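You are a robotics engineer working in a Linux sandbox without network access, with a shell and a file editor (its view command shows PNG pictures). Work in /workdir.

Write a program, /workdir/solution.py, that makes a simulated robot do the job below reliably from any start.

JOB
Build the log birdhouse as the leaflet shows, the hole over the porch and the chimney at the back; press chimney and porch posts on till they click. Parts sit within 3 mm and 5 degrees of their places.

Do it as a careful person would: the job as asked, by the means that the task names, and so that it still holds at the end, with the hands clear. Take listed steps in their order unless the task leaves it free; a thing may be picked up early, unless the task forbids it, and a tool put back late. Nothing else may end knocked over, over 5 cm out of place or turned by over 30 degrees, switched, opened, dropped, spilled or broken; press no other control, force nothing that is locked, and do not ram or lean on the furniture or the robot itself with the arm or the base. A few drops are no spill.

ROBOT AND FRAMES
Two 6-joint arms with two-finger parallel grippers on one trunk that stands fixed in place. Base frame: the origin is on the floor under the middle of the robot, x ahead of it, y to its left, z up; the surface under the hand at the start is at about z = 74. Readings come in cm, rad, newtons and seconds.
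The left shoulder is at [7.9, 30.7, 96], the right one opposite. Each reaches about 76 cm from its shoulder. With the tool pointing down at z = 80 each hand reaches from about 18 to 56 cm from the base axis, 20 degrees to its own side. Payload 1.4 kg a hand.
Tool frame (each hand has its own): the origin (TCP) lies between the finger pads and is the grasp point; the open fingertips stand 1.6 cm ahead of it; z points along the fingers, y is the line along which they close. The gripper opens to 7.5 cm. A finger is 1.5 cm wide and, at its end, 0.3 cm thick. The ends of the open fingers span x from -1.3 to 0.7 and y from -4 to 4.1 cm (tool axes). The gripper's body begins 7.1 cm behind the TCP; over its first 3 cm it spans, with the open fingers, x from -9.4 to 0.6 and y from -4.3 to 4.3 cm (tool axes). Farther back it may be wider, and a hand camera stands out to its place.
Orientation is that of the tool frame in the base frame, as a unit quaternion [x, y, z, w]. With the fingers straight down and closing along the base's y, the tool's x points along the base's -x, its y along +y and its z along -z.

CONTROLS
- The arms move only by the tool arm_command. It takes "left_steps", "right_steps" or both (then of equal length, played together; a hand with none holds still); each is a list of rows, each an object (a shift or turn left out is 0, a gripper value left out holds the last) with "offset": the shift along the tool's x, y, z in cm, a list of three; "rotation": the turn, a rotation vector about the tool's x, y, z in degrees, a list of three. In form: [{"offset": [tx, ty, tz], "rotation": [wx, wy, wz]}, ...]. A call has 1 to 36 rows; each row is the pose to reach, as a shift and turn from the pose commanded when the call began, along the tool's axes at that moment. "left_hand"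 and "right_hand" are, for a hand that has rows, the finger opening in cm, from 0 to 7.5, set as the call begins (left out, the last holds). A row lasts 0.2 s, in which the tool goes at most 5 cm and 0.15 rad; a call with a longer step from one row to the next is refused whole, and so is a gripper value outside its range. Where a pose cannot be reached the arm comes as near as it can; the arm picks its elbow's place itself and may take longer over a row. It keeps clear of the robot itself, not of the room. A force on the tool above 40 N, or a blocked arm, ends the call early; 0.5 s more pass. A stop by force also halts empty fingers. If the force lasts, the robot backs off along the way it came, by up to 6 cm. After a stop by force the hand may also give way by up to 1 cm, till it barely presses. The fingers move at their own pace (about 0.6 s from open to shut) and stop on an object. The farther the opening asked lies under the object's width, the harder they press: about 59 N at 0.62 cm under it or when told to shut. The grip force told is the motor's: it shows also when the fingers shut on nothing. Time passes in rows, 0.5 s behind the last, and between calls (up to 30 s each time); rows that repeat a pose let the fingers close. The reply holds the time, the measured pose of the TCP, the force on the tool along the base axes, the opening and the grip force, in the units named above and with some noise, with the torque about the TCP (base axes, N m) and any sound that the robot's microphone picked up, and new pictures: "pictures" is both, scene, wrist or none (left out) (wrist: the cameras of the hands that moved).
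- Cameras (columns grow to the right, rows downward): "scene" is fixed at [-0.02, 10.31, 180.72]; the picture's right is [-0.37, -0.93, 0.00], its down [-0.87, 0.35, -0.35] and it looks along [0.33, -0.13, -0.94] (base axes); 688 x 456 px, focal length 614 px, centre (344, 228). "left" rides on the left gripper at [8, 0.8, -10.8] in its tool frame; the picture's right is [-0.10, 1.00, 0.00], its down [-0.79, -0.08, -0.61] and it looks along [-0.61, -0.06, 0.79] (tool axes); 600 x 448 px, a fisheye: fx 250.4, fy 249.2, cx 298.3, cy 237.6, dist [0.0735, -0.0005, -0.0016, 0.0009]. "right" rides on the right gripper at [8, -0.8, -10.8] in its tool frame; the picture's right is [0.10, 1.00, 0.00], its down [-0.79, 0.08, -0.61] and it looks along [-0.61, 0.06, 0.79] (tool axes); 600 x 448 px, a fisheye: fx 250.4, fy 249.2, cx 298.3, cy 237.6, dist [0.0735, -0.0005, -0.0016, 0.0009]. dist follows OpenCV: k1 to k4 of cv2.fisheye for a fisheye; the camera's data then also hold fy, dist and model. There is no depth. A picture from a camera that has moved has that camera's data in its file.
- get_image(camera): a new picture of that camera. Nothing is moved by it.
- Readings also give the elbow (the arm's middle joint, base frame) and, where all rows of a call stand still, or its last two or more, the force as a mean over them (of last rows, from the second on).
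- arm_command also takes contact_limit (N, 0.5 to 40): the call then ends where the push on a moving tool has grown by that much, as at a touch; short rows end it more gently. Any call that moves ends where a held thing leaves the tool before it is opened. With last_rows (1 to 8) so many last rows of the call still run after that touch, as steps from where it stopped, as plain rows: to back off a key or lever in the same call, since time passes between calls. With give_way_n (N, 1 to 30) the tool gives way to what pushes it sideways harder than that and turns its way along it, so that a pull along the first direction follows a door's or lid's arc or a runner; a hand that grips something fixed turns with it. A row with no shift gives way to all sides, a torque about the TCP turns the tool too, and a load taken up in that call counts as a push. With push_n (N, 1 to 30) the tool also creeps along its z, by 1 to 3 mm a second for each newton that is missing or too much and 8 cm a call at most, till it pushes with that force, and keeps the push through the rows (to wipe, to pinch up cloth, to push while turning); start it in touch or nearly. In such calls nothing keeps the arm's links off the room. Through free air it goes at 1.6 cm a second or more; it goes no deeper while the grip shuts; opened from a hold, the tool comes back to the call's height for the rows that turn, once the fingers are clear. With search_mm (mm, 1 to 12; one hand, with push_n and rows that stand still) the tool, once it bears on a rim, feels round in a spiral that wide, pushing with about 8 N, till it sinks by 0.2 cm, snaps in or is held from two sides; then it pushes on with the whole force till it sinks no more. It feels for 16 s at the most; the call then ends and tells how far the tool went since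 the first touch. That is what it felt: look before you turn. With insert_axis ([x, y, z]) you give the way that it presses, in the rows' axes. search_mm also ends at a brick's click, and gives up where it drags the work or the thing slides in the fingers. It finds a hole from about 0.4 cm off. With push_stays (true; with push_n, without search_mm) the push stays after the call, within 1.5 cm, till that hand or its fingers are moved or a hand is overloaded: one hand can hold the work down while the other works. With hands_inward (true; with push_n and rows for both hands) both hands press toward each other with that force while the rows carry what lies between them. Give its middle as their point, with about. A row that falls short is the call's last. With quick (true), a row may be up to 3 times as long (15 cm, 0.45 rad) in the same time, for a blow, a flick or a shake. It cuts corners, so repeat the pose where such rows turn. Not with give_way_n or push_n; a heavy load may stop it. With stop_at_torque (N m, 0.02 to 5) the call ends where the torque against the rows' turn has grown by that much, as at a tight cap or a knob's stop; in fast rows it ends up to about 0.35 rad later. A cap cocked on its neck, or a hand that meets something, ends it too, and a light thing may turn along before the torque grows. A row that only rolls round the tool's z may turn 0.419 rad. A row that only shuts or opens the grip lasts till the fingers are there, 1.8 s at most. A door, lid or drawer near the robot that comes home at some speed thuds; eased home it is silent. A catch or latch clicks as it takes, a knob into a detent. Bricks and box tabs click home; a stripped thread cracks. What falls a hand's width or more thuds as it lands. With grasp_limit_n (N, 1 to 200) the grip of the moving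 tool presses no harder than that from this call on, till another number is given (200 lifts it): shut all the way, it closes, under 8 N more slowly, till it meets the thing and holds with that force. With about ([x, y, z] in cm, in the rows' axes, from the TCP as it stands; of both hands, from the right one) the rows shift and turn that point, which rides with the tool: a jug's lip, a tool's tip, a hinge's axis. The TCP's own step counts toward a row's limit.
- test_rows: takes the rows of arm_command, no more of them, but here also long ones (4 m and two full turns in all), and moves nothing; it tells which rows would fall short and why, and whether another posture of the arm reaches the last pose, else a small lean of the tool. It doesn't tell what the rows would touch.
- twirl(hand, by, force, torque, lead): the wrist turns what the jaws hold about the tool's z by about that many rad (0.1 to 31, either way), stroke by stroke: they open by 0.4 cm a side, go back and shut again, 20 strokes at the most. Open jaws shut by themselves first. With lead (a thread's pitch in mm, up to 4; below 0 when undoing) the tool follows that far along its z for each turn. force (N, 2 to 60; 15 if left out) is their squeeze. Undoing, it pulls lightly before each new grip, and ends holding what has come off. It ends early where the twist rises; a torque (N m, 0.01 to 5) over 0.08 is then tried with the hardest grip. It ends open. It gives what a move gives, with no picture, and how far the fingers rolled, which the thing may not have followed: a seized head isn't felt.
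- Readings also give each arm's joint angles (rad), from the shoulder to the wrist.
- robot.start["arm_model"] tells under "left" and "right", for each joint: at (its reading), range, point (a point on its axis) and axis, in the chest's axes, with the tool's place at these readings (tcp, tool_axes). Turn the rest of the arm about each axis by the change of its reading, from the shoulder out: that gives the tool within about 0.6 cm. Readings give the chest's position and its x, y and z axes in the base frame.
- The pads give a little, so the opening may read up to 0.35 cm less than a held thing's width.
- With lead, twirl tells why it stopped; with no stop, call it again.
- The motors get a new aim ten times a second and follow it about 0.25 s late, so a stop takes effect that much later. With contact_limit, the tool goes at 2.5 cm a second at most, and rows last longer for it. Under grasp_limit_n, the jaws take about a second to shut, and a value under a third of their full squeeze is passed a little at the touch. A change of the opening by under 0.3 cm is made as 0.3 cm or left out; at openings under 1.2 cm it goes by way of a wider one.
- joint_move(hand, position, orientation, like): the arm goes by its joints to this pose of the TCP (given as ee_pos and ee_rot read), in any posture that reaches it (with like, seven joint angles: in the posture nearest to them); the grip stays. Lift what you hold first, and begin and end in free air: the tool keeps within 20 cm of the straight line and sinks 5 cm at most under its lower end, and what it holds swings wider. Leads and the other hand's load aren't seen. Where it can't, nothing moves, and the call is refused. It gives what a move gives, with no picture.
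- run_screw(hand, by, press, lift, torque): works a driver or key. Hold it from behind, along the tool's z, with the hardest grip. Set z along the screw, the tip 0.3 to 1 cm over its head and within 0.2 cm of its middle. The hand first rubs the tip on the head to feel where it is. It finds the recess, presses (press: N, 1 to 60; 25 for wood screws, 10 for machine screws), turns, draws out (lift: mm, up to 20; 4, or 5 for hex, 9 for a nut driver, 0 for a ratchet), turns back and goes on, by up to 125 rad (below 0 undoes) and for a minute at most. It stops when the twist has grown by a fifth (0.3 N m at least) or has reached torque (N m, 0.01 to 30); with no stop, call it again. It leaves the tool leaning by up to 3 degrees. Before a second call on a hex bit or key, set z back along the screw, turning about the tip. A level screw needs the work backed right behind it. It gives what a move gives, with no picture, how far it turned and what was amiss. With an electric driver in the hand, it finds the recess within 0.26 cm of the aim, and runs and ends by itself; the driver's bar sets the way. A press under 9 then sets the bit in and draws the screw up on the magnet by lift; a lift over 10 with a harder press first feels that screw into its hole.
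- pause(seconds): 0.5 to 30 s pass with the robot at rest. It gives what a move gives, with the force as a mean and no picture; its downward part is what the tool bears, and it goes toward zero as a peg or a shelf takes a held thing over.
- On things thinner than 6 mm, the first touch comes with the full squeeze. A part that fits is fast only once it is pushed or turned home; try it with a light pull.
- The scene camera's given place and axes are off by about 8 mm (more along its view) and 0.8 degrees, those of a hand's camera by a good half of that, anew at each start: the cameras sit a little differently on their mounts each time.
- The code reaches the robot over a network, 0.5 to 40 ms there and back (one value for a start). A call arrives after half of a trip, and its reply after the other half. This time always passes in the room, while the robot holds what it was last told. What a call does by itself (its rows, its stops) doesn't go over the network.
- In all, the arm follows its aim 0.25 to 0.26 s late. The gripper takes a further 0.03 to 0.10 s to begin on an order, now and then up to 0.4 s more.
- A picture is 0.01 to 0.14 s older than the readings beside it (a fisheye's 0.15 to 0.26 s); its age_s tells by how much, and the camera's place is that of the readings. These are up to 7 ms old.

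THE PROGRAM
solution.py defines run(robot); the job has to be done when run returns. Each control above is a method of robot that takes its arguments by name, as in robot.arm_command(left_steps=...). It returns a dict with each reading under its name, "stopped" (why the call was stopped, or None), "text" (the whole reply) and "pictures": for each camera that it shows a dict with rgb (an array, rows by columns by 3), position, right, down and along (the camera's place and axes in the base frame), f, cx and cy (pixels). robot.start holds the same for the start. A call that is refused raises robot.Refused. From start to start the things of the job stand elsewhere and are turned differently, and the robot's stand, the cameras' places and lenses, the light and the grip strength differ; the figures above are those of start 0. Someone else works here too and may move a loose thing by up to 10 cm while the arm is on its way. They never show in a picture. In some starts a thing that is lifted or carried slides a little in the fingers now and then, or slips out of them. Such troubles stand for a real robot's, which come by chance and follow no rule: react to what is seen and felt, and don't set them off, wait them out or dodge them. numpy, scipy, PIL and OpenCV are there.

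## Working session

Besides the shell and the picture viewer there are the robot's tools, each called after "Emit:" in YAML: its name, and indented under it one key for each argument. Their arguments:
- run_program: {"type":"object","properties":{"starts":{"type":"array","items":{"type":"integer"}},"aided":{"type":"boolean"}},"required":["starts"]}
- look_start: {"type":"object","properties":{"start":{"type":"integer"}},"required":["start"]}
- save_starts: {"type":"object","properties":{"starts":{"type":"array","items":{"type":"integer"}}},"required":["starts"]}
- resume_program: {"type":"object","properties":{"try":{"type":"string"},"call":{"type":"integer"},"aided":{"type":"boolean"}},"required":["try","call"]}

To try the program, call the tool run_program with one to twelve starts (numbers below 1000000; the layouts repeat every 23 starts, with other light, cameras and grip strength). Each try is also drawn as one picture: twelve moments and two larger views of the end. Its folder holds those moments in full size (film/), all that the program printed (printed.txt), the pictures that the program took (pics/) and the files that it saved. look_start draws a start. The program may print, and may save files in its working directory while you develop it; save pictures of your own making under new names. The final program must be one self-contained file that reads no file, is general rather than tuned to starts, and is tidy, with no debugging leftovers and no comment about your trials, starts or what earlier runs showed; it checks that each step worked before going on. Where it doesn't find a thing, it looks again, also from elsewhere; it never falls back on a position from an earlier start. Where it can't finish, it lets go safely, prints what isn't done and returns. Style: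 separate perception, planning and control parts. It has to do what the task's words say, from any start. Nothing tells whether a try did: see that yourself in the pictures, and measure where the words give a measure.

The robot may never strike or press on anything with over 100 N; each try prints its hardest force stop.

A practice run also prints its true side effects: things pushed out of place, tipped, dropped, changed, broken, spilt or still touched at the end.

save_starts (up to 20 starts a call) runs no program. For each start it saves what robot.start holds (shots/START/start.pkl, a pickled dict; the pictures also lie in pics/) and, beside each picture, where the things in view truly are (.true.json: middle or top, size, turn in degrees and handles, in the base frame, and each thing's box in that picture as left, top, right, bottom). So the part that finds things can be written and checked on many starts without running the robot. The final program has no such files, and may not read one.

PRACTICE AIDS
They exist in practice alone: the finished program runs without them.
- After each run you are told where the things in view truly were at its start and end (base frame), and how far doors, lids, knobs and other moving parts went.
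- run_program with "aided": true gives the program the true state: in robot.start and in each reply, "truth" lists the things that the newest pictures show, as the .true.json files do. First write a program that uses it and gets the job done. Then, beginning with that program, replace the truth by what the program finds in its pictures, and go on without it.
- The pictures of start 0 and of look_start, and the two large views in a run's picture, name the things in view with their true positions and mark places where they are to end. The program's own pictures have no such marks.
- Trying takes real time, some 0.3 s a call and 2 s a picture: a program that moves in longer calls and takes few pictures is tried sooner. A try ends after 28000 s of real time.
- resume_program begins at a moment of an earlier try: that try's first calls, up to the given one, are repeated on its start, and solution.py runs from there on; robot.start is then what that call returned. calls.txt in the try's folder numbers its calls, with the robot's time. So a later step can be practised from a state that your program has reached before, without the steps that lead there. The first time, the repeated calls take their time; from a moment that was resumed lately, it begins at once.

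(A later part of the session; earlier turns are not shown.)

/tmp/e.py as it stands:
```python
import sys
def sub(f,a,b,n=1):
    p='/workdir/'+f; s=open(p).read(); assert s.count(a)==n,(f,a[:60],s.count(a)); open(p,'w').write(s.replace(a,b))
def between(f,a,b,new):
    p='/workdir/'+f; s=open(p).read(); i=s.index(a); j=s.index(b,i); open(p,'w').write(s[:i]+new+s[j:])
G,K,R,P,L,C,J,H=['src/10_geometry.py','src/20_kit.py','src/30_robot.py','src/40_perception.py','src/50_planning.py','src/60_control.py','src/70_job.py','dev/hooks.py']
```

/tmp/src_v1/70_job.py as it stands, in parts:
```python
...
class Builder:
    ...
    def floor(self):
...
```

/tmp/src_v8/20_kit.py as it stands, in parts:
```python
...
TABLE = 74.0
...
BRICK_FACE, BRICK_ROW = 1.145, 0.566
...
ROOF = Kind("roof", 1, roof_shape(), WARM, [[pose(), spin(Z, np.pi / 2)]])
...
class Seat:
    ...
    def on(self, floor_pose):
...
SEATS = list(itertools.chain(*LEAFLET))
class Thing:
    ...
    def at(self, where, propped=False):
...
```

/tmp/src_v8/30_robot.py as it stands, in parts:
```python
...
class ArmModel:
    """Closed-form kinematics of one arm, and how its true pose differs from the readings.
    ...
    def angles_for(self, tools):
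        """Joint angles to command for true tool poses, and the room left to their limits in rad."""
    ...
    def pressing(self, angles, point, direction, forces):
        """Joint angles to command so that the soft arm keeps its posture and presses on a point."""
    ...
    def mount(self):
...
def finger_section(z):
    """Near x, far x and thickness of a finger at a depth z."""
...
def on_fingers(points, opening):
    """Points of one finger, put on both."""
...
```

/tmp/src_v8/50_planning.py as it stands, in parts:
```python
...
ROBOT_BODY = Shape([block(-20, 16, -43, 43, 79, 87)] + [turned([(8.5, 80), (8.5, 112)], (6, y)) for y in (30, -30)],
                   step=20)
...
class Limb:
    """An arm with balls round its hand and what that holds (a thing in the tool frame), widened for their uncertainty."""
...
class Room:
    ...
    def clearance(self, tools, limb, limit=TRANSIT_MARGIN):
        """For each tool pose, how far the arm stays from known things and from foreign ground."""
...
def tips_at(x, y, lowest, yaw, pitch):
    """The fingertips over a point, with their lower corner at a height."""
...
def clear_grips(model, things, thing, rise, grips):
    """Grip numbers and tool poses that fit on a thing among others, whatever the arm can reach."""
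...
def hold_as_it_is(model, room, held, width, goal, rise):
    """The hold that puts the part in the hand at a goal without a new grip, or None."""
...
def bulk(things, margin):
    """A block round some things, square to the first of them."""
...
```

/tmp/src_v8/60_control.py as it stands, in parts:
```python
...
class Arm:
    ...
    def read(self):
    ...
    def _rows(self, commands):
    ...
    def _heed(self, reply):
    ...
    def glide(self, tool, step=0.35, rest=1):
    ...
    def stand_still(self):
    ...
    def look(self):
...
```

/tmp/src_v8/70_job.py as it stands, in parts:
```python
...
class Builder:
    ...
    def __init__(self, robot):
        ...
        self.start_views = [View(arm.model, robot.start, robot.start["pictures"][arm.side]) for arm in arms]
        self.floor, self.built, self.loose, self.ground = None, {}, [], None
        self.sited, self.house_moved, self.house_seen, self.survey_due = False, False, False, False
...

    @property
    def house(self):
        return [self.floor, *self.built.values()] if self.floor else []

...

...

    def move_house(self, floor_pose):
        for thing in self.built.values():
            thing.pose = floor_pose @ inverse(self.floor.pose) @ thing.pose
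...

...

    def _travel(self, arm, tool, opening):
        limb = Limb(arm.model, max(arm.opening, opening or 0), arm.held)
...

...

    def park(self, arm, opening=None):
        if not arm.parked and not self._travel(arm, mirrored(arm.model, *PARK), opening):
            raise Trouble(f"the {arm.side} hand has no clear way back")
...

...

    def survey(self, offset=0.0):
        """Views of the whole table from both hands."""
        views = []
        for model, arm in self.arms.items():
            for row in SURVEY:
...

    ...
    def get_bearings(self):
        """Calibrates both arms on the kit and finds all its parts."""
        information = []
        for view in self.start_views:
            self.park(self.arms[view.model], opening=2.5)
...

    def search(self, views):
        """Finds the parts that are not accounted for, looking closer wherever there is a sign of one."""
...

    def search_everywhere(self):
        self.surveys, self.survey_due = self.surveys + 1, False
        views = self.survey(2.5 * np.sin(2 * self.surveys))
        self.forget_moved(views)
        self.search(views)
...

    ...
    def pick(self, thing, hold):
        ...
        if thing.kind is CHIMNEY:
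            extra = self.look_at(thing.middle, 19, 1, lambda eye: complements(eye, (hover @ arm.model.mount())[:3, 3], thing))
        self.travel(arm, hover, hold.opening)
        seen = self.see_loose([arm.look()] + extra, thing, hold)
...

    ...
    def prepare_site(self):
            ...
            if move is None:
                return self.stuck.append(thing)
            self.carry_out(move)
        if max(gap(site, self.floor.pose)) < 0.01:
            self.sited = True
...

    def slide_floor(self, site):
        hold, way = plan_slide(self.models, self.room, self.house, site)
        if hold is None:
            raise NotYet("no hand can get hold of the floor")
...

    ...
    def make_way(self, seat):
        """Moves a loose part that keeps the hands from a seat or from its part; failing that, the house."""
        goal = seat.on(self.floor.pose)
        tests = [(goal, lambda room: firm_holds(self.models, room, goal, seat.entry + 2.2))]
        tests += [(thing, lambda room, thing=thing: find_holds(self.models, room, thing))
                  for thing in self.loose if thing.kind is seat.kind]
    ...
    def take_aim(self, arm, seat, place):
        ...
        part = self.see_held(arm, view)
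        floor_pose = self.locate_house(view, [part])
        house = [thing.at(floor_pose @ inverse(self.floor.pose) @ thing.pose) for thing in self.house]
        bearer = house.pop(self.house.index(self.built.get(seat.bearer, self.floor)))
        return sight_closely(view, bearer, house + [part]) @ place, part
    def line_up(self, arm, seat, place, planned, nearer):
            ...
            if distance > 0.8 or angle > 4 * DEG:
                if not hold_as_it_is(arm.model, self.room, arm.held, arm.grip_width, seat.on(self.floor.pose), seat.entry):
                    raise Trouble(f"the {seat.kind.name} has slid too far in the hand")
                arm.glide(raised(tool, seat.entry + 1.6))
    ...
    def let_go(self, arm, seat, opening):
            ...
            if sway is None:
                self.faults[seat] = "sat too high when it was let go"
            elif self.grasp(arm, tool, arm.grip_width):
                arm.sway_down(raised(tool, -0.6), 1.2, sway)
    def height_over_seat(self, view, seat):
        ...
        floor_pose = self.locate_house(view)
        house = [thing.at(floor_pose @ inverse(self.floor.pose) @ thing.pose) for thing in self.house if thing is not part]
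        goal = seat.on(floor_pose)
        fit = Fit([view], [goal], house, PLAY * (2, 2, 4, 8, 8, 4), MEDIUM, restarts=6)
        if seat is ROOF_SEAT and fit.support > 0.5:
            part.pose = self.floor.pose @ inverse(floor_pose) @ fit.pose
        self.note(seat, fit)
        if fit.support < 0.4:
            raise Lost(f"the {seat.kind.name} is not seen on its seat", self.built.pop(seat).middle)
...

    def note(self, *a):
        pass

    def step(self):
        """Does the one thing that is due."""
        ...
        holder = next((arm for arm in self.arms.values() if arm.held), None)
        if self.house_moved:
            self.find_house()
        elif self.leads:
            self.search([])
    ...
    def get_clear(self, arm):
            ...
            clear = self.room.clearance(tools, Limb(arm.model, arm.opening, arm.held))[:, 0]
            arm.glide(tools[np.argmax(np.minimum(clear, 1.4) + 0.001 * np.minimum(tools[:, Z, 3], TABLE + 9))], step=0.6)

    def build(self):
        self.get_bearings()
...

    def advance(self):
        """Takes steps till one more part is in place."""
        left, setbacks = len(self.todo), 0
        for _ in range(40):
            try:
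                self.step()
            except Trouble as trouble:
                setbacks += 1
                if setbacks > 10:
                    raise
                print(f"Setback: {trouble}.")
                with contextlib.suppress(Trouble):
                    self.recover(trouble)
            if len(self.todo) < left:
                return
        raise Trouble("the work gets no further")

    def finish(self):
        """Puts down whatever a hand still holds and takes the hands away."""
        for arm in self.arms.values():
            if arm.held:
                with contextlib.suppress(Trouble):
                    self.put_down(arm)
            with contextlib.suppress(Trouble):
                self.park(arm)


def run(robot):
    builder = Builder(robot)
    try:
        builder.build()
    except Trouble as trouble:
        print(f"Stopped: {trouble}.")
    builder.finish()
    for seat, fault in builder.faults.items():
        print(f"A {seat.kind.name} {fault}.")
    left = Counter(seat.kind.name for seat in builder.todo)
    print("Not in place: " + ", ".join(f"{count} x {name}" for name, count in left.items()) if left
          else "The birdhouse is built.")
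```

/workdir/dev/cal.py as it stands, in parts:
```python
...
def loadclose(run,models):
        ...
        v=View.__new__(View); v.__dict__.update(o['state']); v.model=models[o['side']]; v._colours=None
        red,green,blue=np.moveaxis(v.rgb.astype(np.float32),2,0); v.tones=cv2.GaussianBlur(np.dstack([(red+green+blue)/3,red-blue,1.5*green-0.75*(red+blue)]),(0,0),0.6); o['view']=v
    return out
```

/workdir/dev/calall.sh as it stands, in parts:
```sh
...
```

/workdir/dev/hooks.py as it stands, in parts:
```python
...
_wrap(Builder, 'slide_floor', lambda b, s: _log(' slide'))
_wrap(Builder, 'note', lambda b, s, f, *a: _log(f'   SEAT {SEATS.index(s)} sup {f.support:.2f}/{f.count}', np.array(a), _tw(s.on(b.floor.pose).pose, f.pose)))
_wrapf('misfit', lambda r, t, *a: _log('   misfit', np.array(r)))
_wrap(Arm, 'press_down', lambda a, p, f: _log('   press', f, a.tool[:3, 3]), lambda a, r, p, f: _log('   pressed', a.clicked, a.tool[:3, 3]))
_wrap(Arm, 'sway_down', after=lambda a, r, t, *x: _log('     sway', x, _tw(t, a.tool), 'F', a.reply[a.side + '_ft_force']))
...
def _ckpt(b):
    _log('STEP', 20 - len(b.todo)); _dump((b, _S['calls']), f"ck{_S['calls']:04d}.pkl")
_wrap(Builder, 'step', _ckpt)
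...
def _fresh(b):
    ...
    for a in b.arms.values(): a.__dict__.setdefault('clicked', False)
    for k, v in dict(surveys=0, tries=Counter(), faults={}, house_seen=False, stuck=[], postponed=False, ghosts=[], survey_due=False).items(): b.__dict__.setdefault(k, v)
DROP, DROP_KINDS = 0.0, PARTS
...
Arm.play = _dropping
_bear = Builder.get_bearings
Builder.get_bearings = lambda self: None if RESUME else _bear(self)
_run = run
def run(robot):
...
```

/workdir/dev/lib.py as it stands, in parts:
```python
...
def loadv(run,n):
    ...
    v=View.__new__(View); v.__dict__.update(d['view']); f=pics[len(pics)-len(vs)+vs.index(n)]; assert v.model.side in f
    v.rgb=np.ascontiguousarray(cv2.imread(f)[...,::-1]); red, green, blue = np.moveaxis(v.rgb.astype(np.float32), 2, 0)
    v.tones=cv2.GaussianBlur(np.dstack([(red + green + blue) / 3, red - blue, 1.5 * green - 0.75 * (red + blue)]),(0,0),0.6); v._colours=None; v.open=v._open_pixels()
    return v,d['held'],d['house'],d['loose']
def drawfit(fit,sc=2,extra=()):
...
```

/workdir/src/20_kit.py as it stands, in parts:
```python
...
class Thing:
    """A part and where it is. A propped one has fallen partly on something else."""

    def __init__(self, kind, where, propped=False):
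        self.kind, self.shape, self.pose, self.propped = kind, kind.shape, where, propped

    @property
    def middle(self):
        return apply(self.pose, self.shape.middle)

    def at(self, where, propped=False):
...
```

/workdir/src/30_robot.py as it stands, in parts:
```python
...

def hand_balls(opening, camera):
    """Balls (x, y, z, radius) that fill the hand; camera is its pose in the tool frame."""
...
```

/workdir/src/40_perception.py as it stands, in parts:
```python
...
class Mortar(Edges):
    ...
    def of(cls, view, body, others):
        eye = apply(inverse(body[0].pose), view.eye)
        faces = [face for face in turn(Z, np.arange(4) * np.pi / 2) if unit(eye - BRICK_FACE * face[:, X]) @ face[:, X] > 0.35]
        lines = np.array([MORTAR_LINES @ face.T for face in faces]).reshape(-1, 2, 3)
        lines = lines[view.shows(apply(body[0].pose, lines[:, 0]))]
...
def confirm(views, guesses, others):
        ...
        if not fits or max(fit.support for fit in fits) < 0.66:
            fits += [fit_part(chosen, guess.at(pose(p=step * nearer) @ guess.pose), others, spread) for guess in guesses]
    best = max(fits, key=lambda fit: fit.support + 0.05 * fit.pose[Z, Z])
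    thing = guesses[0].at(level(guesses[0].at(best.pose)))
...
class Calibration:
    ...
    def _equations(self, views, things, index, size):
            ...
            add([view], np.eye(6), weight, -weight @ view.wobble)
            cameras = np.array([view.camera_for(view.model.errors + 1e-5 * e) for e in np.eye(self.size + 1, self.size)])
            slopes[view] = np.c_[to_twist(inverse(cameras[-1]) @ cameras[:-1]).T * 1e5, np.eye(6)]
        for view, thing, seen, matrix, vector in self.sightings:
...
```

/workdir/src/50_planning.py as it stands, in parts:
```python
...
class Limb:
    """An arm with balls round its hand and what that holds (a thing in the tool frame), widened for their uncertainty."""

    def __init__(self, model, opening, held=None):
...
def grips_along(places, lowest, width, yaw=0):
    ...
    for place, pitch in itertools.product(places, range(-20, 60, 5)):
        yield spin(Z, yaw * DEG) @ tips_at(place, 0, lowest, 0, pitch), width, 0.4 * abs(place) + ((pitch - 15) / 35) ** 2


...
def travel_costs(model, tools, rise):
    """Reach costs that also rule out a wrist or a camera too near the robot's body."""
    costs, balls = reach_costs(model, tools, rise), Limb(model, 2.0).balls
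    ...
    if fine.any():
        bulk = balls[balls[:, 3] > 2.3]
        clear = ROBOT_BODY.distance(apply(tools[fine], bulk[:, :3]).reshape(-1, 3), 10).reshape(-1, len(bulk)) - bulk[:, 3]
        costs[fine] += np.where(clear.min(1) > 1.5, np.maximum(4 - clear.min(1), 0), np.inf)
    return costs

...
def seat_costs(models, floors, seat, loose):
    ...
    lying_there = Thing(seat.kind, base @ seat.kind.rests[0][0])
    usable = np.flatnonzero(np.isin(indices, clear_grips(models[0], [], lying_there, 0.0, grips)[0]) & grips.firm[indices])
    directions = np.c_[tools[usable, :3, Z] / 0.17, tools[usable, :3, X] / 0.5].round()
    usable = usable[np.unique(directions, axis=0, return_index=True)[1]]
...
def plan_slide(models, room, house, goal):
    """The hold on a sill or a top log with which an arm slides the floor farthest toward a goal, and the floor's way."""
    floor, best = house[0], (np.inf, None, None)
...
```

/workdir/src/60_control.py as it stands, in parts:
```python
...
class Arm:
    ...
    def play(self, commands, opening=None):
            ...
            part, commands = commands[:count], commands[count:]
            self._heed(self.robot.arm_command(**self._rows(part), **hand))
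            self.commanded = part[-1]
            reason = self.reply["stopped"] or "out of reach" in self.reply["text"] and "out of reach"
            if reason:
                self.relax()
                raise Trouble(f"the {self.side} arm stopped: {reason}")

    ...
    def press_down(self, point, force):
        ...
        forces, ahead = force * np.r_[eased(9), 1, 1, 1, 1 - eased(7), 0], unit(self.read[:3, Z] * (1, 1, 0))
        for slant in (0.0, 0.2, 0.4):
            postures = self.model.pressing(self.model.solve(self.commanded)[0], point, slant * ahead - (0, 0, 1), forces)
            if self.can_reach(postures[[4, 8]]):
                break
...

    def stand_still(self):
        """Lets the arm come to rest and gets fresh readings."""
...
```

```bash
cd /workdir; cat > /tmp/p.py <<'EOF'
from e import *
sub('dev/lib.py','''; red, green, blue = np.moveaxis(v.rgb.astype(np.float32), 2, 0)
    v.tones=cv2.GaussianBlur(np.dstack([(red + green + blue) / 3, red - blue, 1.5 * green - 0.75 * (red + blue)]),(0,0),0.6); v._colours=None; v.open''','''; v.open''')
sub('dev/cal.py','''; v._colours=None
        red,green,blue=np.moveaxis(v.rgb.astype(np.float32),2,0); v.tones=cv2.GaussianBlur(np.dstack([(red+green+blue)/3,red-blue,1.5*green-0.75*(red+blue)]),(0,0),0.6); o['view']=v''','''; o['view']=v''')
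EOF
cd /tmp && python3 p.py; cd /workdir; head -8 dev/lib.py; ./py /tmp/prof.py 010_start5; ./py /tmp/prof.py 010_start5 tottime | tail -40
```

```text
import glob,os,pickle,sys,time
for _f in sorted(glob.glob('/workdir/src/[0-9]*.py')): exec(compile(open(_f).read(),_f,'exec'),globals())
np.set_printoptions(precision=2,suppress=True,linewidth=170)
def draw(view,things,sc=2,col=(255,0,255),crop=None):
    im=cv2.resize(view.rgb[...,::-1],None,fx=sc,fy=sc,interpolation=cv2.INTER_CUBIC)
    for t in things:
        e=Edges.of(view,[t],[o for o in things if o is not t])
        for u in view.project(apply(t.pose,e.points)): cv2.circle(im,tuple(int(round(x*16)) for x in (u+.5)*sc-.5),10,col,-1,cv2.LINE_AA,4)
loaded 111
views 22 132 0.08155790200000002
cal 221 14.759270915
find 20 223 26.085426158
ground 236 26.297739580000002
site 303 37.400690125
ground 233 34.147140725
site 319 48.097508456
Sun Dec 27 14:56:05 2026    /tmp/prof.out

         24333946 function calls (23924934 primitive calls) in 48.111 seconds

   Ordered by: internal time
   List reduced from 500 to 28 due to restriction <28>

   ncalls  tottime  percall  cumtime  percall filename:lineno(function)
   646073    4.493    0.000    4.493    0.000 {method 'reduce' of 'numpy.ufunc' objects}
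    41334    4.413    0.000    4.413    0.000 {remap}
     1656    4.267    0.003    4.267    0.003 {filter2D}
   255091    2.340    0.000    2.720    0.000 /workdir/src/10_geometry.py:86(apply)
    83006    2.046    0.000    3.177    0.000 /workdir/src/40_perception.py:39(pixels_of)
    25104    1.356    0.000    4.398    0.000 /workdir/src/10_geometry.py:216(distance)
    17147    1.125    0.000    2.263    0.000 /workdir/src/30_robot.py:67(chain)
    12143    1.013    0.000    6.892    0.001 /workdir/src/40_perception.py:157(_slopes)
    12257    1.013    0.000    9.643    0.001 /workdir/src/40_perception.py:141(search)
    48572    1.003    0.000    5.382    0.000 /workdir/src/40_perception.py:159(<genexpr>)
   178453    0.885    0.000    0.885    0.000 {built-in method numpy._core._multiarray_umath.c_einsum}
    91391    0.828    0.000    0.828    0.000 /workdir/src/10_geometry.py:229(_beyond)
    27274    0.712    0.000    1.808    0.000 /workdir/src/10_geometry.py:233(hides)
   235892    0.678    0.000    1.598    0.000 /workdir/src/10_geometry.py:62(pose)
     9634    0.539    0.000    0.894    0.000 /workdir/src/30_robot.py:51(solve)
     2102    0.537    0.000    2.070    0.001 /workdir/src/30_robot.py:171(hand_balls)
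   139836    0.535    0.000    1.646    0.000 /workdir/src/10_geometry.py:81(inverse)
    20107    0.528    0.000    1.792    0.000 /workdir/src/10_geometry.py:97(to_twist)
    79049    0.511    0.000    0.573    0.000 /workdir/src/10_geometry.py:50(turn)
   178453    0.509    0.000    1.564    0.000 /workdir/src/10_geometry.py:123(norm)
     7685    0.471    0.000    3.402    0.000 /workdir/src/30_robot.py:88(_deflection)
   185062    0.456    0.000    0.541    0.000 /workdir/src/30_robot.py:146(on_fingers)
```

```bash
cd /workdir; cat > /tmp/p.py <<'EOF'
from e import *
p='/workdir/'+R; s=open(p).read(); i=s.index('def hand_balls(opening, camera):')
s=s[:i]+'''def finger_balls():
    """Balls (x, distance outward from the pad, z, radius) that fill one finger."""
    balls, z = [], 1.48
    while z > -6.5:
        near, far, thick = finger_section(z)
        radius, step = thick / 2, max(0.4, 0.6 * thick)
        count = int((near - far) / step) + 1
        balls += [(x, radius, z, radius) for x in np.linspace(near - radius, far + radius, count)]
        z -= step
    return np.array(balls)


FINGER_BALLS = finger_balls()
PALM_BALLS = np.array(
    [(x, y, -7.6, 1.0) for x in np.linspace(-8.5, -0.3, 8) for y in np.linspace(-3.5, 3.5, 7)]
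    + [(-9.1, y, -6.6, 0.5) for y in np.linspace(-4.1, 4.1, 9)]
    + [(x, y, -6.9, 0.5) for x in (-7.6, -2.5, 0.3) for y in (-4.1, 4.1)]
    + [(x, y, -9.6, 1.8) for x in np.linspace(-7.8, -1.0, 4) for y in (-2.7, 0, 2.7)]
    + [(-4.4, 0, z, radius) for z, radius in ((-12.5, 4.0), (-15, 4.2), (-17.5, 4.5))])


def hand_balls(opening, camera):
    """Balls (x, y, z, radius) that fill the hand; camera is its pose in the tool frame."""
    fingers = [np.c_[centres, FINGER_BALLS[:, 3]] for centres in on_fingers(FINGER_BALLS[:, :3], opening)]
    bracket = [(x, camera[Y, 3], -11.5, 1.1) for x in (1.5, 3, 4.5, 6)]
    housing = [(*apply(camera, (0, 0, depth)), 1.9) for depth in (-0.8, -2.2)]
    return np.vstack(fingers + [PALM_BALLS, bracket, housing])


'''
open(p,'w').write(s)
EOF
cd /tmp && python3 p.py; cd /workdir; cat > /tmp/t.py <<'EOF'
from lib import *
ns={}
for f in sorted(glob.glob('/tmp/src_v8/[1-3]*.py')): exec(open(f).read(),ns)
c=shift(8,0.8,-10.8)@spin(Y,-0.6)
a,b=hand_balls(2.3,c),ns['hand_balls'](2.3,c)
k=lambda a:a[np.lexsort(a.round(5).T)]
print(a.shape,b.shape,np.abs(k(a)-k(b)).max())
P=np.random.default_rng(0).uniform(-10,12,(5000,3))
print(np.abs(ROOF.shape.distance(P,3)-ns['ROOF'].shape.distance(P,3)).max(), ROOF.shape.distance(P[:0],3))
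EOF
./py /tmp/t.py; cp /tmp/o1 /tmp/o1.old; cp /tmp/o2 /tmp/o2.old; bash dev/calall.sh > /tmp/cal_new.txt; cat /tmp/o1.old /tmp/o2.old > /tmp/cal_old.txt; grep -c . /tmp/cal_new.txt; grep -E "MISSED|resid|times" /tmp/cal_new.txt | paste - - | cut -c1-170; echo; grep -E "MISSED" /tmp/cal_old.txt; grep -E "resid" /tmp/cal_old.txt | tr -s ' ' | tr '\n' ';'
```

```text
(268, 4) (268, 4) 0.0
4.440892098500626e-16 []
65
010_start0 [7 7] times [3.49 8.41 9.61]	   resid [0.04 0.08] wobble 2.5
010_start1 [6 7] times [ 4.19  9.17 14.8 ]	   resid [0.04 0.08] wobble 2.4
010_start2 [7 7] times [ 4.08  8.66 16.29]	   MISSED short green log [ 32.9 -53.3  75. ]
   resid [0.04 0.11] wobble 2.4	010_start3 [4 7] times [ 5.63 10.63 17.19]
   resid [0.03 0.1 ] wobble 4.6	011_start4 [7 6] times [ 4.25 11.03 10.75]
   resid [0.03 0.07] wobble 1.8	011_start6 [6 7] times [ 4.44 10.86 18.37]
   resid [0.05 0.12] wobble 2.3	011_start7 [7 7] times [ 4.51 11.39 17.62]
   resid [0.03 0.07] wobble 2.4	011_start8 [5 7] times [ 4.51 19.18 26.98]
   resid [0.05 0.15] wobble 7.6	010_start5 [6 7] times [ 4.27 10.47 12.52]
   resid [0.03 0.08] wobble 2.2	010_start10 [7 7] times [ 4.3  14.43 17.1 ]
   resid [0.04 0.09] wobble 2.4	010_start13 [7 7] times [ 4.25 10.42 24.7 ]
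   resid [0.05 0.12] wobble 2.9	010_start20 [7 7] times [ 4.27 14.65 19.02]
   resid [0.03 0.08] wobble 2.4	011_start9 [7 7] times [ 4.04 12.06 19.2 ]
   resid [0.04 0.09] wobble 2.2	011_start11 [7 6] times [ 4.78 11.2  18.05]
   resid [0.04 0.13] wobble 3.0	011_start12 [6 7] times [ 9.98 11.36 18.04]
   resid [0.04 0.1 ] wobble 2.7	011_start14 [5 7] times [10.97 16.83 27.66]
   resid [0.12 0.13] wobble 3.0	

   MISSED short green log [ 32.9 -53.3  75. ]
 resid [0.04 0.08] wobble 2.5; resid [0.04 0.08] wobble 2.4; resid [0.04 0.11] wobble 2.4; resid [0.03 0.1 ] wobble 4.5; resid [0.03 0.07] wobble 1.8; resid [0.05 0.12] wobble 2.3; resid [0.03 0.07] wobble 2.4; resid [0.05 0.15] wobble 7.6; resid [0.03 0.08] wobble 2.2; resid [0.04 0.09] wobble 2.4; resid [0.05 0.12] wobble 2.9; resid [0.03 0.08] wobble 2.4; resid [0.04 0.09] wobble 2.2; resid [0.04 0.13] wobble 3.0; resid [0.04 0.1 ] wobble 2.7; resid [0.12 0.13] wobble 2.9;
```

```bash
cd /workdir; awk 'length>120{print FILENAME":"FNR": "length}' src/*.py; ./build final; cat > /tmp/t.py <<'EOF'
import ast,re,collections
s=open('/workdir/solution.py').read(); t=ast.parse(s)
names=collections.Counter(re.findall(r'[A-Za-z_][A-Za-z_0-9]*',s))
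defs=set()
for n in ast.walk(t):
    if isinstance(n,(ast.FunctionDef,ast.ClassDef)): defs.add(n.name)
    if isinstance(n,ast.Name) and isinstance(n.ctx,ast.Store): defs.add(n.id)
    if isinstance(n,ast.Attribute) and isinstance(n.ctx,ast.Store): defs.add(n.attr)
    if isinstance(n,ast.arg): defs.add(n.arg)
print('once',[d for d in defs if names[d]==1])
loads=collections.Counter(n.attr for n in ast.walk(t) if isinstance(n,ast.Attribute) and isinstance(n.ctx,ast.Load))
print('attr never read',{n.attr for n in ast.walk(t) if isinstance(n,ast.Attribute) and isinstance(n.ctx,ast.Store) and not loads[n.attr]})
for f in ast.walk(t):
    if isinstance(f,ast.FunctionDef):
        st={n.id for n in ast.walk(f) if isinstance(n,ast.Name) and isinstance(n.ctx,ast.Store)}|{a.arg for a in f.args.args}
        ld={n.id for n in ast.walk(f) if isinstance(n,ast.Name) and isinstance(n.ctx,ast.Load)}
        u=st-ld-{'_','self','cls'}
        if u: print(f.name,u)
print('long',[(f.name,f.end_lineno-f.lineno) for f in ast.walk(t) if isinstance(f,ast.FunctionDef) and f.end_lineno-f.lineno>27])
print('nodoc',[f.name for f in ast.walk(t) if isinstance(f,(ast.FunctionDef,ast.ClassDef)) and not ast.get_docstring(f) and f.end_lineno-f.lineno>9])
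EOF
./py /tmp/t.py; python3 -m pyflakes solution.py 2>&1 | head -3; python3 -m pycodestyle --version 2>&1 | head -1
```

```text
src/40_perception.py:203: 127
src/40_perception.py:668: 121
src/40_perception.py:983: 121
src/50_planning.py:13: 122
src/50_planning.py:145: 122
src/50_planning.py:284: 123
src/50_planning.py:486: 123
src/50_planning.py:546: 121
src/60_control.py:148: 121
src/70_job.py:236: 126
src/70_job.py:399: 123
src/70_job.py:472: 123
src/70_job.py:529: 121
2934 solution.py
once []
attr never read set()
_slopes {'along'}
of {'others'}
_equations {'things'}
long [('find_parts', 41), ('plan_route', 33), ('plan_stopover', 28)]
nodoc ['run', '__init__', '_edge_samples', '__init__', '__init__', '_colours', '__init__', '_descend', '__init__', '_match', '__init__', '_lock_on', 'solve', '_equations', '__init__', 'slide_floor']
python3.13: No module named pyflakes
python3.13: No module named pycodestyle
```

```bash
cd /workdir; cat > /tmp/p.py <<'EOF'
from e import *
sub(P,'''        faces = [face for face in turn(Z, np.arange(4) * np.pi / 2) if unit(eye - BRICK_FACE * face[:, X]) @ face[:, X] > 0.35]
''','''        faces = turn(Z, np.arange(4) * np.pi / 2)
        faces = [face for face in faces if unit(eye - BRICK_FACE * face[:, X]) @ face[:, X] > 0.35]
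''')
sub(P,'''            fits += [fit_part(chosen, guess.at(pose(p=step * nearer) @ guess.pose), others, spread) for guess in guesses]
''','''            starts = (guess.at(pose(p=step * nearer) @ guess.pose) for guess in guesses)
            fits += [fit_part(chosen, start, others, spread) for start in starts]
''')
sub(P,'''            cameras = np.array([view.camera_for(view.model.errors + 1e-5 * e) for e in np.eye(self.size + 1, self.size)])
''','''            nudges = 1e-5 * np.eye(self.size + 1, self.size)
            cameras = np.array([view.camera_for(view.model.errors + nudge) for nudge in nudges])
''')
sub(L,'''    """An arm with balls round its hand and what that holds (a thing in the tool frame), widened for their uncertainty."""
''','''    """An arm with balls round its hand, widened for their uncertainty, and round a thing held in the tool frame."""
''')
sub(L,'''        yield spin(Z, yaw * DEG) @ tips_at(place, 0, lowest, 0, pitch), width, 0.4 * abs(place) + ((pitch - 15) / 35) ** 2
''','''        cost = 0.4 * abs(place) + ((pitch - 15) / 35) ** 2
        yield spin(Z, yaw * DEG) @ tips_at(place, 0, lowest, 0, pitch), width, cost
''')
sub(L,'''        bulk = balls[balls[:, 3] > 2.3]
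        clear = ROBOT_BODY.distance(apply(tools[fine], bulk[:, :3]).reshape(-1, 3), 10).reshape(-1, len(bulk)) - bulk[:, 3]
        costs[fine] += np.where(clear.min(1) > 1.5, np.maximum(4 - clear.min(1), 0), np.inf)
''','''        large = balls[balls[:, 3] > 2.3]
        distances = ROBOT_BODY.distance(apply(tools[fine], large[:, :3]).reshape(-1, 3), 10)
        clear = (distances.reshape(-1, len(large)) - large[:, 3]).min(1)
        costs[fine] += np.where(clear > 1.5, np.maximum(4 - clear, 0), np.inf)
''')
sub(L,'''    """Reach costs that also rule out a wrist or a camera too near the robot's body."""''','''    """Reach costs that also rule out a wrist too near the robot's body."""''')
sub(L,'''    usable = np.flatnonzero(np.isin(indices, clear_grips(models[0], [], lying_there, 0.0, grips)[0]) & grips.firm[indices])
''','''    from_table = clear_grips(models[0], [], lying_there, 0.0, grips)[0]
    usable = np.flatnonzero(np.isin(indices, from_table) & grips.firm[indices])
''')
sub(L,'''    """The hold on a sill or a top log with which an arm slides the floor farthest toward a goal, and the floor's way."""''',
'''    """The hold on a sill or a top log that slides the floor farthest toward a goal, and the floor's way."""''')
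sub(C,'''        for slant in (0.0, 0.2, 0.4):
            postures = self.model.pressing(self.model.solve(self.commanded)[0], point, slant * ahead - (0, 0, 1), forces)
''','''        angles = self.model.solve(self.commanded)[0]
        for slant in (0.0, 0.2, 0.4):
            postures = self.model.pressing(angles, point, slant * ahead - (0, 0, 1), forces)
''')
sub(C,'''            self._heed(self.robot.arm_command(**self._rows(part), **hand))
            self.commanded = part[-1]
''','''            try:
                self._heed(self.robot.arm_command(**self._rows(part), **hand))
            except self.robot.Refused as refusal:
                raise Trouble(f"the {self.side} arm refused to move: {refusal}") from refusal
            self.commanded = part[-1]
''')
sub(C,'''    def stand_still(self):''','''    def stand_still(self):''')
sub(J,'''            extra = self.look_at(thing.middle, 19, 1, lambda eye: complements(eye, (hover @ arm.model.mount())[:3, 3], thing))
''','''            last_eye = (hover @ arm.model.mount())[:3, 3]
            extra = self.look_at(thing.middle, 19, 1, lambda eye: complements(eye, last_eye, thing))
''')
sub(J,'''                if not hold_as_it_is(arm.model, self.room, arm.held, arm.grip_width, seat.on(self.floor.pose), seat.entry):
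''','''                goal = seat.on(self.floor.pose)
                if not hold_as_it_is(arm.model, self.room, arm.held, arm.grip_width, goal, seat.entry):
''')
sub(J,'''        house = [thing.at(floor_pose @ inverse(self.floor.pose) @ thing.pose) for thing in self.house if thing is not part]
        goal = seat.on(floor_pose)
''','''        house, goal = self.house_at(floor_pose), seat.on(floor_pose)
        del house[self.house.index(part)]
''')
sub(J,'''        floor_pose = self.locate_house(view, [part])
        house = [thing.at(floor_pose @ inverse(self.floor.pose) @ thing.pose) for thing in self.house]
''','''        house = self.house_at(self.locate_house(view, [part]))
''')
sub(J,'''    def move_house(self, floor_pose):
''','''    def house_at(self, floor_pose):
        return [thing.at(floor_pose @ inverse(self.floor.pose) @ thing.pose) for thing in self.house]

    def move_house(self, floor_pose):
''')
sub(J,'''        self.note(seat, fit)
''','')
sub(J,'''    def note(self, *a):
        pass

''','''    # ---- The course of the work -----------------------------------------------

''')
sub(J,'''            arm.glide(tools[np.argmax(np.minimum(clear, 1.4) + 0.001 * np.minimum(tools[:, Z, 3], TABLE + 9))], step=0.6)
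''','''            merit = np.minimum(clear, 1.4) + 0.001 * np.minimum(tools[:, Z, 3], TABLE + 9)
            arm.glide(tools[merit.argmax()], step=0.6)
''')
sub(J,'''                return self.stuck.append(thing)
''','''                self.stuck.append(thing)
                return
''')
sub(J,'''    def slide_floor(self, site):
''','''    def slide_floor(self, site):
        """Grips the house, slides it toward a site and sees where it has got to."""
''')
sub(K,'''    """A part and where it is. A propped one has fallen partly on something else."""

    def __init__(self, kind, where, propped=False):
        self.kind, self.shape, self.pose, self.propped = kind, kind.shape, where, propped
''','''    """A part and where it is.

    A propped one has fallen partly on something else. Support and merit tell how sure a find in pictures is.
    """

    def __init__(self, kind, where, propped=False):
        self.kind, self.shape, self.pose, self.propped = kind, kind.shape, where, propped
        self.support = self.merit = 0.0
''')
sub(H,'''_wrap(Builder, 'note', lambda b, s, f, *a: _log(f'   SEAT {SEATS.index(s)} sup {f.support:.2f}/{f.count}', np.array(a), _tw(s.on(b.floor.pose).pose, f.pose)))
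_wrapf('misfit', lambda r, t, *a: _log('   misfit', np.array(r)))
''','''def _misfit(r, t, *a):
    fr = sys._getframe(2)
    if fr.f_code.co_name == 'height_over_seat':
        s, f, b = (fr.f_locals[k] for k in ('seat', 'fit', 'self')); _log(f'   SEAT {SEATS.index(s)} sup {f.support:.2f}/{f.count}', np.array([]), _tw(s.on(b.floor.pose).pose, f.pose))
    _log('   misfit', np.array(r))
_wrapf('misfit', _misfit)
''')
EOF
cd /tmp && python3 p.py; cd /workdir; grep -n "# ----" src/70_job.py; cat dev/ends.py; grep -h "refused\|Refused" -r runs/*/log.txt | head -5
```

```text
56:    # ---- Getting about ------------------------------------------------------
83:    # ---- Looking ------------------------------------------------------------
203:    # ---- Handling parts -----------------------------------------------------
295:    # ---- Bringing the floor within reach --------------------------------------
341:    # ---- Building -----------------------------------------------------------
487:    # ---- The course of the work -----------------------------------------------
# ends.py RUN...: the last views of the house from the program's own pictures, one row per run
from lib import *
ims=[]
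for run in sys.argv[1:]:
    log=open(f'/workdir/runs/{run}/log.txt').read().split('\n'); row=[]
    for seat in (17,18,19):
        ns=[int(l[1:].split()[0]) for l in log if f'SEAT {seat} ' in l]
        if not ns: continue
        v,h,house,loose=loadv(run,ns[-1]); row.append(zoom(v,house[-1].middle,7,[],200,.7))
    f=cv2.imread(sorted(glob.glob(f'/workdir/runs/{run}/film/11_*'))[-1]); H,W=f.shape[:2]
    row=(row+[np.zeros((200,200,3),np.uint8)]*3)[:3]+[cv2.resize(f[int(.15*H):int(.75*H),int(.4*W):int(.4*W+.6*H)],(200,200),interpolation=cv2.INTER_CUBIC)]
    cv2.putText(row[0],run,(3,14),0,.5,(0,255,255),1); ims+=row
grid(ims,8)
```

```bash
cd /workdir; cat > /tmp/p.py <<'EOF'
from e import *
between(J,'''        self.floor, self.built, self.loose, self.ground = None''','''    @property
    def house(self)''','''        self.floor = self.ground = None
        self.built, self.loose = {}, []         # parts by their seats, and parts on the table
        self.ghosts, self.leads = [], []        # lost parts as last seen, and places to look for them
        self.attempt, self.failed = None, []    # the hold being tried, and those that did not work
        self.stuck, self.too_high = [], []      # parts that can't be put aside, and seats whose parts stay too high
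        self.sited = self.postponed = False     # whether the floor stands within reach, or moving it has to wait
        self.house_moved = self.house_seen = self.survey_due = False
        self.surveys, self.tries = 0, Counter()

''')
sub(J,'''    def _travel(self, arm, tool, opening):''','''    def _travel(self, arm, tool, opening=None):''')
sub(J,'''    def park(self, arm, opening=None):
        if not arm.parked and not self._travel(arm, mirrored(arm.model, *PARK), opening):''','''    def park(self, arm):
        if not arm.parked and not self._travel(arm, mirrored(arm.model, *PARK)):''')
sub(J,'''    def survey(self, offset=0.0):
        """Views of the whole table from both hands."""
        views = []
''','''    def survey(self):
        """Views of the whole table from both hands, each time from somewhat other places."""
        views, offset = [], 2.5 * np.sin(2 * self.surveys)
        self.surveys, self.survey_due = self.surveys + 1, False
''')
between(J,'''        information = []
        for view in self.start_views:''','''    def search(self, views):''','''        self.floor, self.loose, information = None, [], []
        for view in self.start_views:
            arm = self.arms[view.model]
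            arm.model.errors = ArmModel.EXPECTED.copy()
            self.park(arm)
            arm.set_opening(2.5)
            information.append(measure_mount(arm.model, [view, arm.look()]))
        views = self.survey()
        self.floor = Calibration(self.models, information).run(views)
        if self.floor is None:
            raise Trouble("the birdhouse floor is not found")
        self.search(views)

''')
sub(J,'''        self.surveys, self.survey_due = self.surveys + 1, False
        views = self.survey(2.5 * np.sin(2 * self.surveys))
''','''        views = self.survey()
''')
sub(J,'''                self.faults[seat] = "sat too high when it was let go"
''','''                self.too_high.append(seat)
''')
sub(J,'''        if self.house_moved:
            self.find_house()
''','''        if self.ground is None:
            self.get_bearings()
        elif self.house_moved:
            self.find_house()
''')
p='/workdir/'+J; s=open(p).read(); i=s.index('    def build(self):')
s=s[:i]+'''    def advance(self):
        """Takes steps till one more part is in place; False if that does not come about."""
        left, setbacks = len(self.todo), 0
        for _ in range(40):
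            try:
                self.step()
            except Exception as trouble:    # also a fit or a plan that breaks down on poor data
                print(f"Setback: {trouble}.")
                setbacks += 1
                with contextlib.suppress(Trouble):
                    self.recover(trouble)
            if len(self.todo) < left or setbacks > 10:
                break
        return len(self.todo) < left

    def release_low(self, arm):
        """Lowers a part for which there is no better place till it all but touches something, and lets go."""
        tools = raised(arm.tool, -np.arange(0, 40, 0.5))
        clear = self.room.clearance(tools, Limb(arm.model, arm.opening + 1.2, arm.held))[:, 0] > 0
        count = np.cumprod(clear & (arm.model.angles_for(tools)[1] > 0)).sum()
        arm.glide(tools[max(count - 1, 0)], step=0.6)
        arm.set_opening(arm.opening + 1.2)
        arm.held = None
        self.get_clear(arm)

    def withdraw(self, arm):
        """Puts down whatever a hand still holds and takes it away."""
        for set_free in (self.put_down, self.put_down, self.release_low):
            try:
                if arm.held:
                    set_free(arm)
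                return self.park(arm)
            except Trouble:
                with contextlib.suppress(Trouble):
                    self.get_clear(arm)

    def report(self):
        left = Counter(seat.kind.name for seat in self.todo)
        lines = [f"Not in place: {count} x {name}." for name, count in left.items()]
        lines += [f"A {seat.kind.name} still sat too high when it was let go." for seat in self.too_high]
        return "\\n".join(lines) or "The birdhouse is built."


def run(robot):
    builder = Builder(robot)
    try:
        while builder.todo:
            if not builder.advance():
                print("The work gets no further.")
                break
    finally:
        for arm in builder.arms.values():
            builder.withdraw(arm)
        print(builder.report())
'''
open(p,'w').write(s)
sub(H,'''_bear = Builder.get_bearings
Builder.get_bearings = lambda self: None if RESUME else _bear(self)
''','''_wrap(Builder, 'recover', lambda b, t: isinstance(t, Trouble) or (_log('TROUBLE BUG', ''.join(traceback.format_exception(t))), print('BUG')))
''')
sub(H,"faults={}","too_high=[]")
sub(H,'''    _log('STEP', 20 - len(b.todo)); _dump''','''    _log('STEP', 20 - len(b.todo)); b.ground and _dump''')
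EOF
cd /tmp && python3 p.py; cd /workdir; sed -n '/def recover/,/def advance/p' src/70_job.py; ./build dev -
```

```text
    def recover(self, trouble):
        """Gets the hands clear after a setback and notes what has to be looked into."""
        if isinstance(trouble, Lost):
            self.leads.append(trouble.place)
        elif isinstance(trouble, HouseMoved):
            self.house_moved = True
        elif isinstance(trouble, NotYet):
            self.postponed = True
        elif self.attempt and not isinstance(trouble, Changed):
            self.failed.append(self.attempt)
        for arm in self.arms.values():
            if not arm.parked:
                self.get_clear(arm)

    def get_clear(self, arm):
        """Lifts a hand straight up out of the work, and notices if it has lost its part."""
        arm.stand_still()
        if arm.held and not arm.grips_something:
            self.leads.append(np.r_[apply(arm.tool, arm.held.middle)[:2], TABLE + 1])
            arm.held = None
        elif not arm.held and arm.squeezes:
            arm.set_opening(arm.opening + 1.2)
        tools = raised(arm.tool, np.arange(0, 13.0))
        tools = tools[np.cumprod(arm.model.angles_for(tools)[1] > 0) > 0]
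        if len(tools):
            clear = self.room.clearance(tools, Limb(arm.model, arm.opening, arm.held))[:, 0]
            merit = np.minimum(clear, 1.4) + 0.001 * np.minimum(tools[:, Z, 3], TABLE + 9)
            arm.glide(tools[merit.argmax()], step=0.6)

    def advance(self):
3088 solution.py
```

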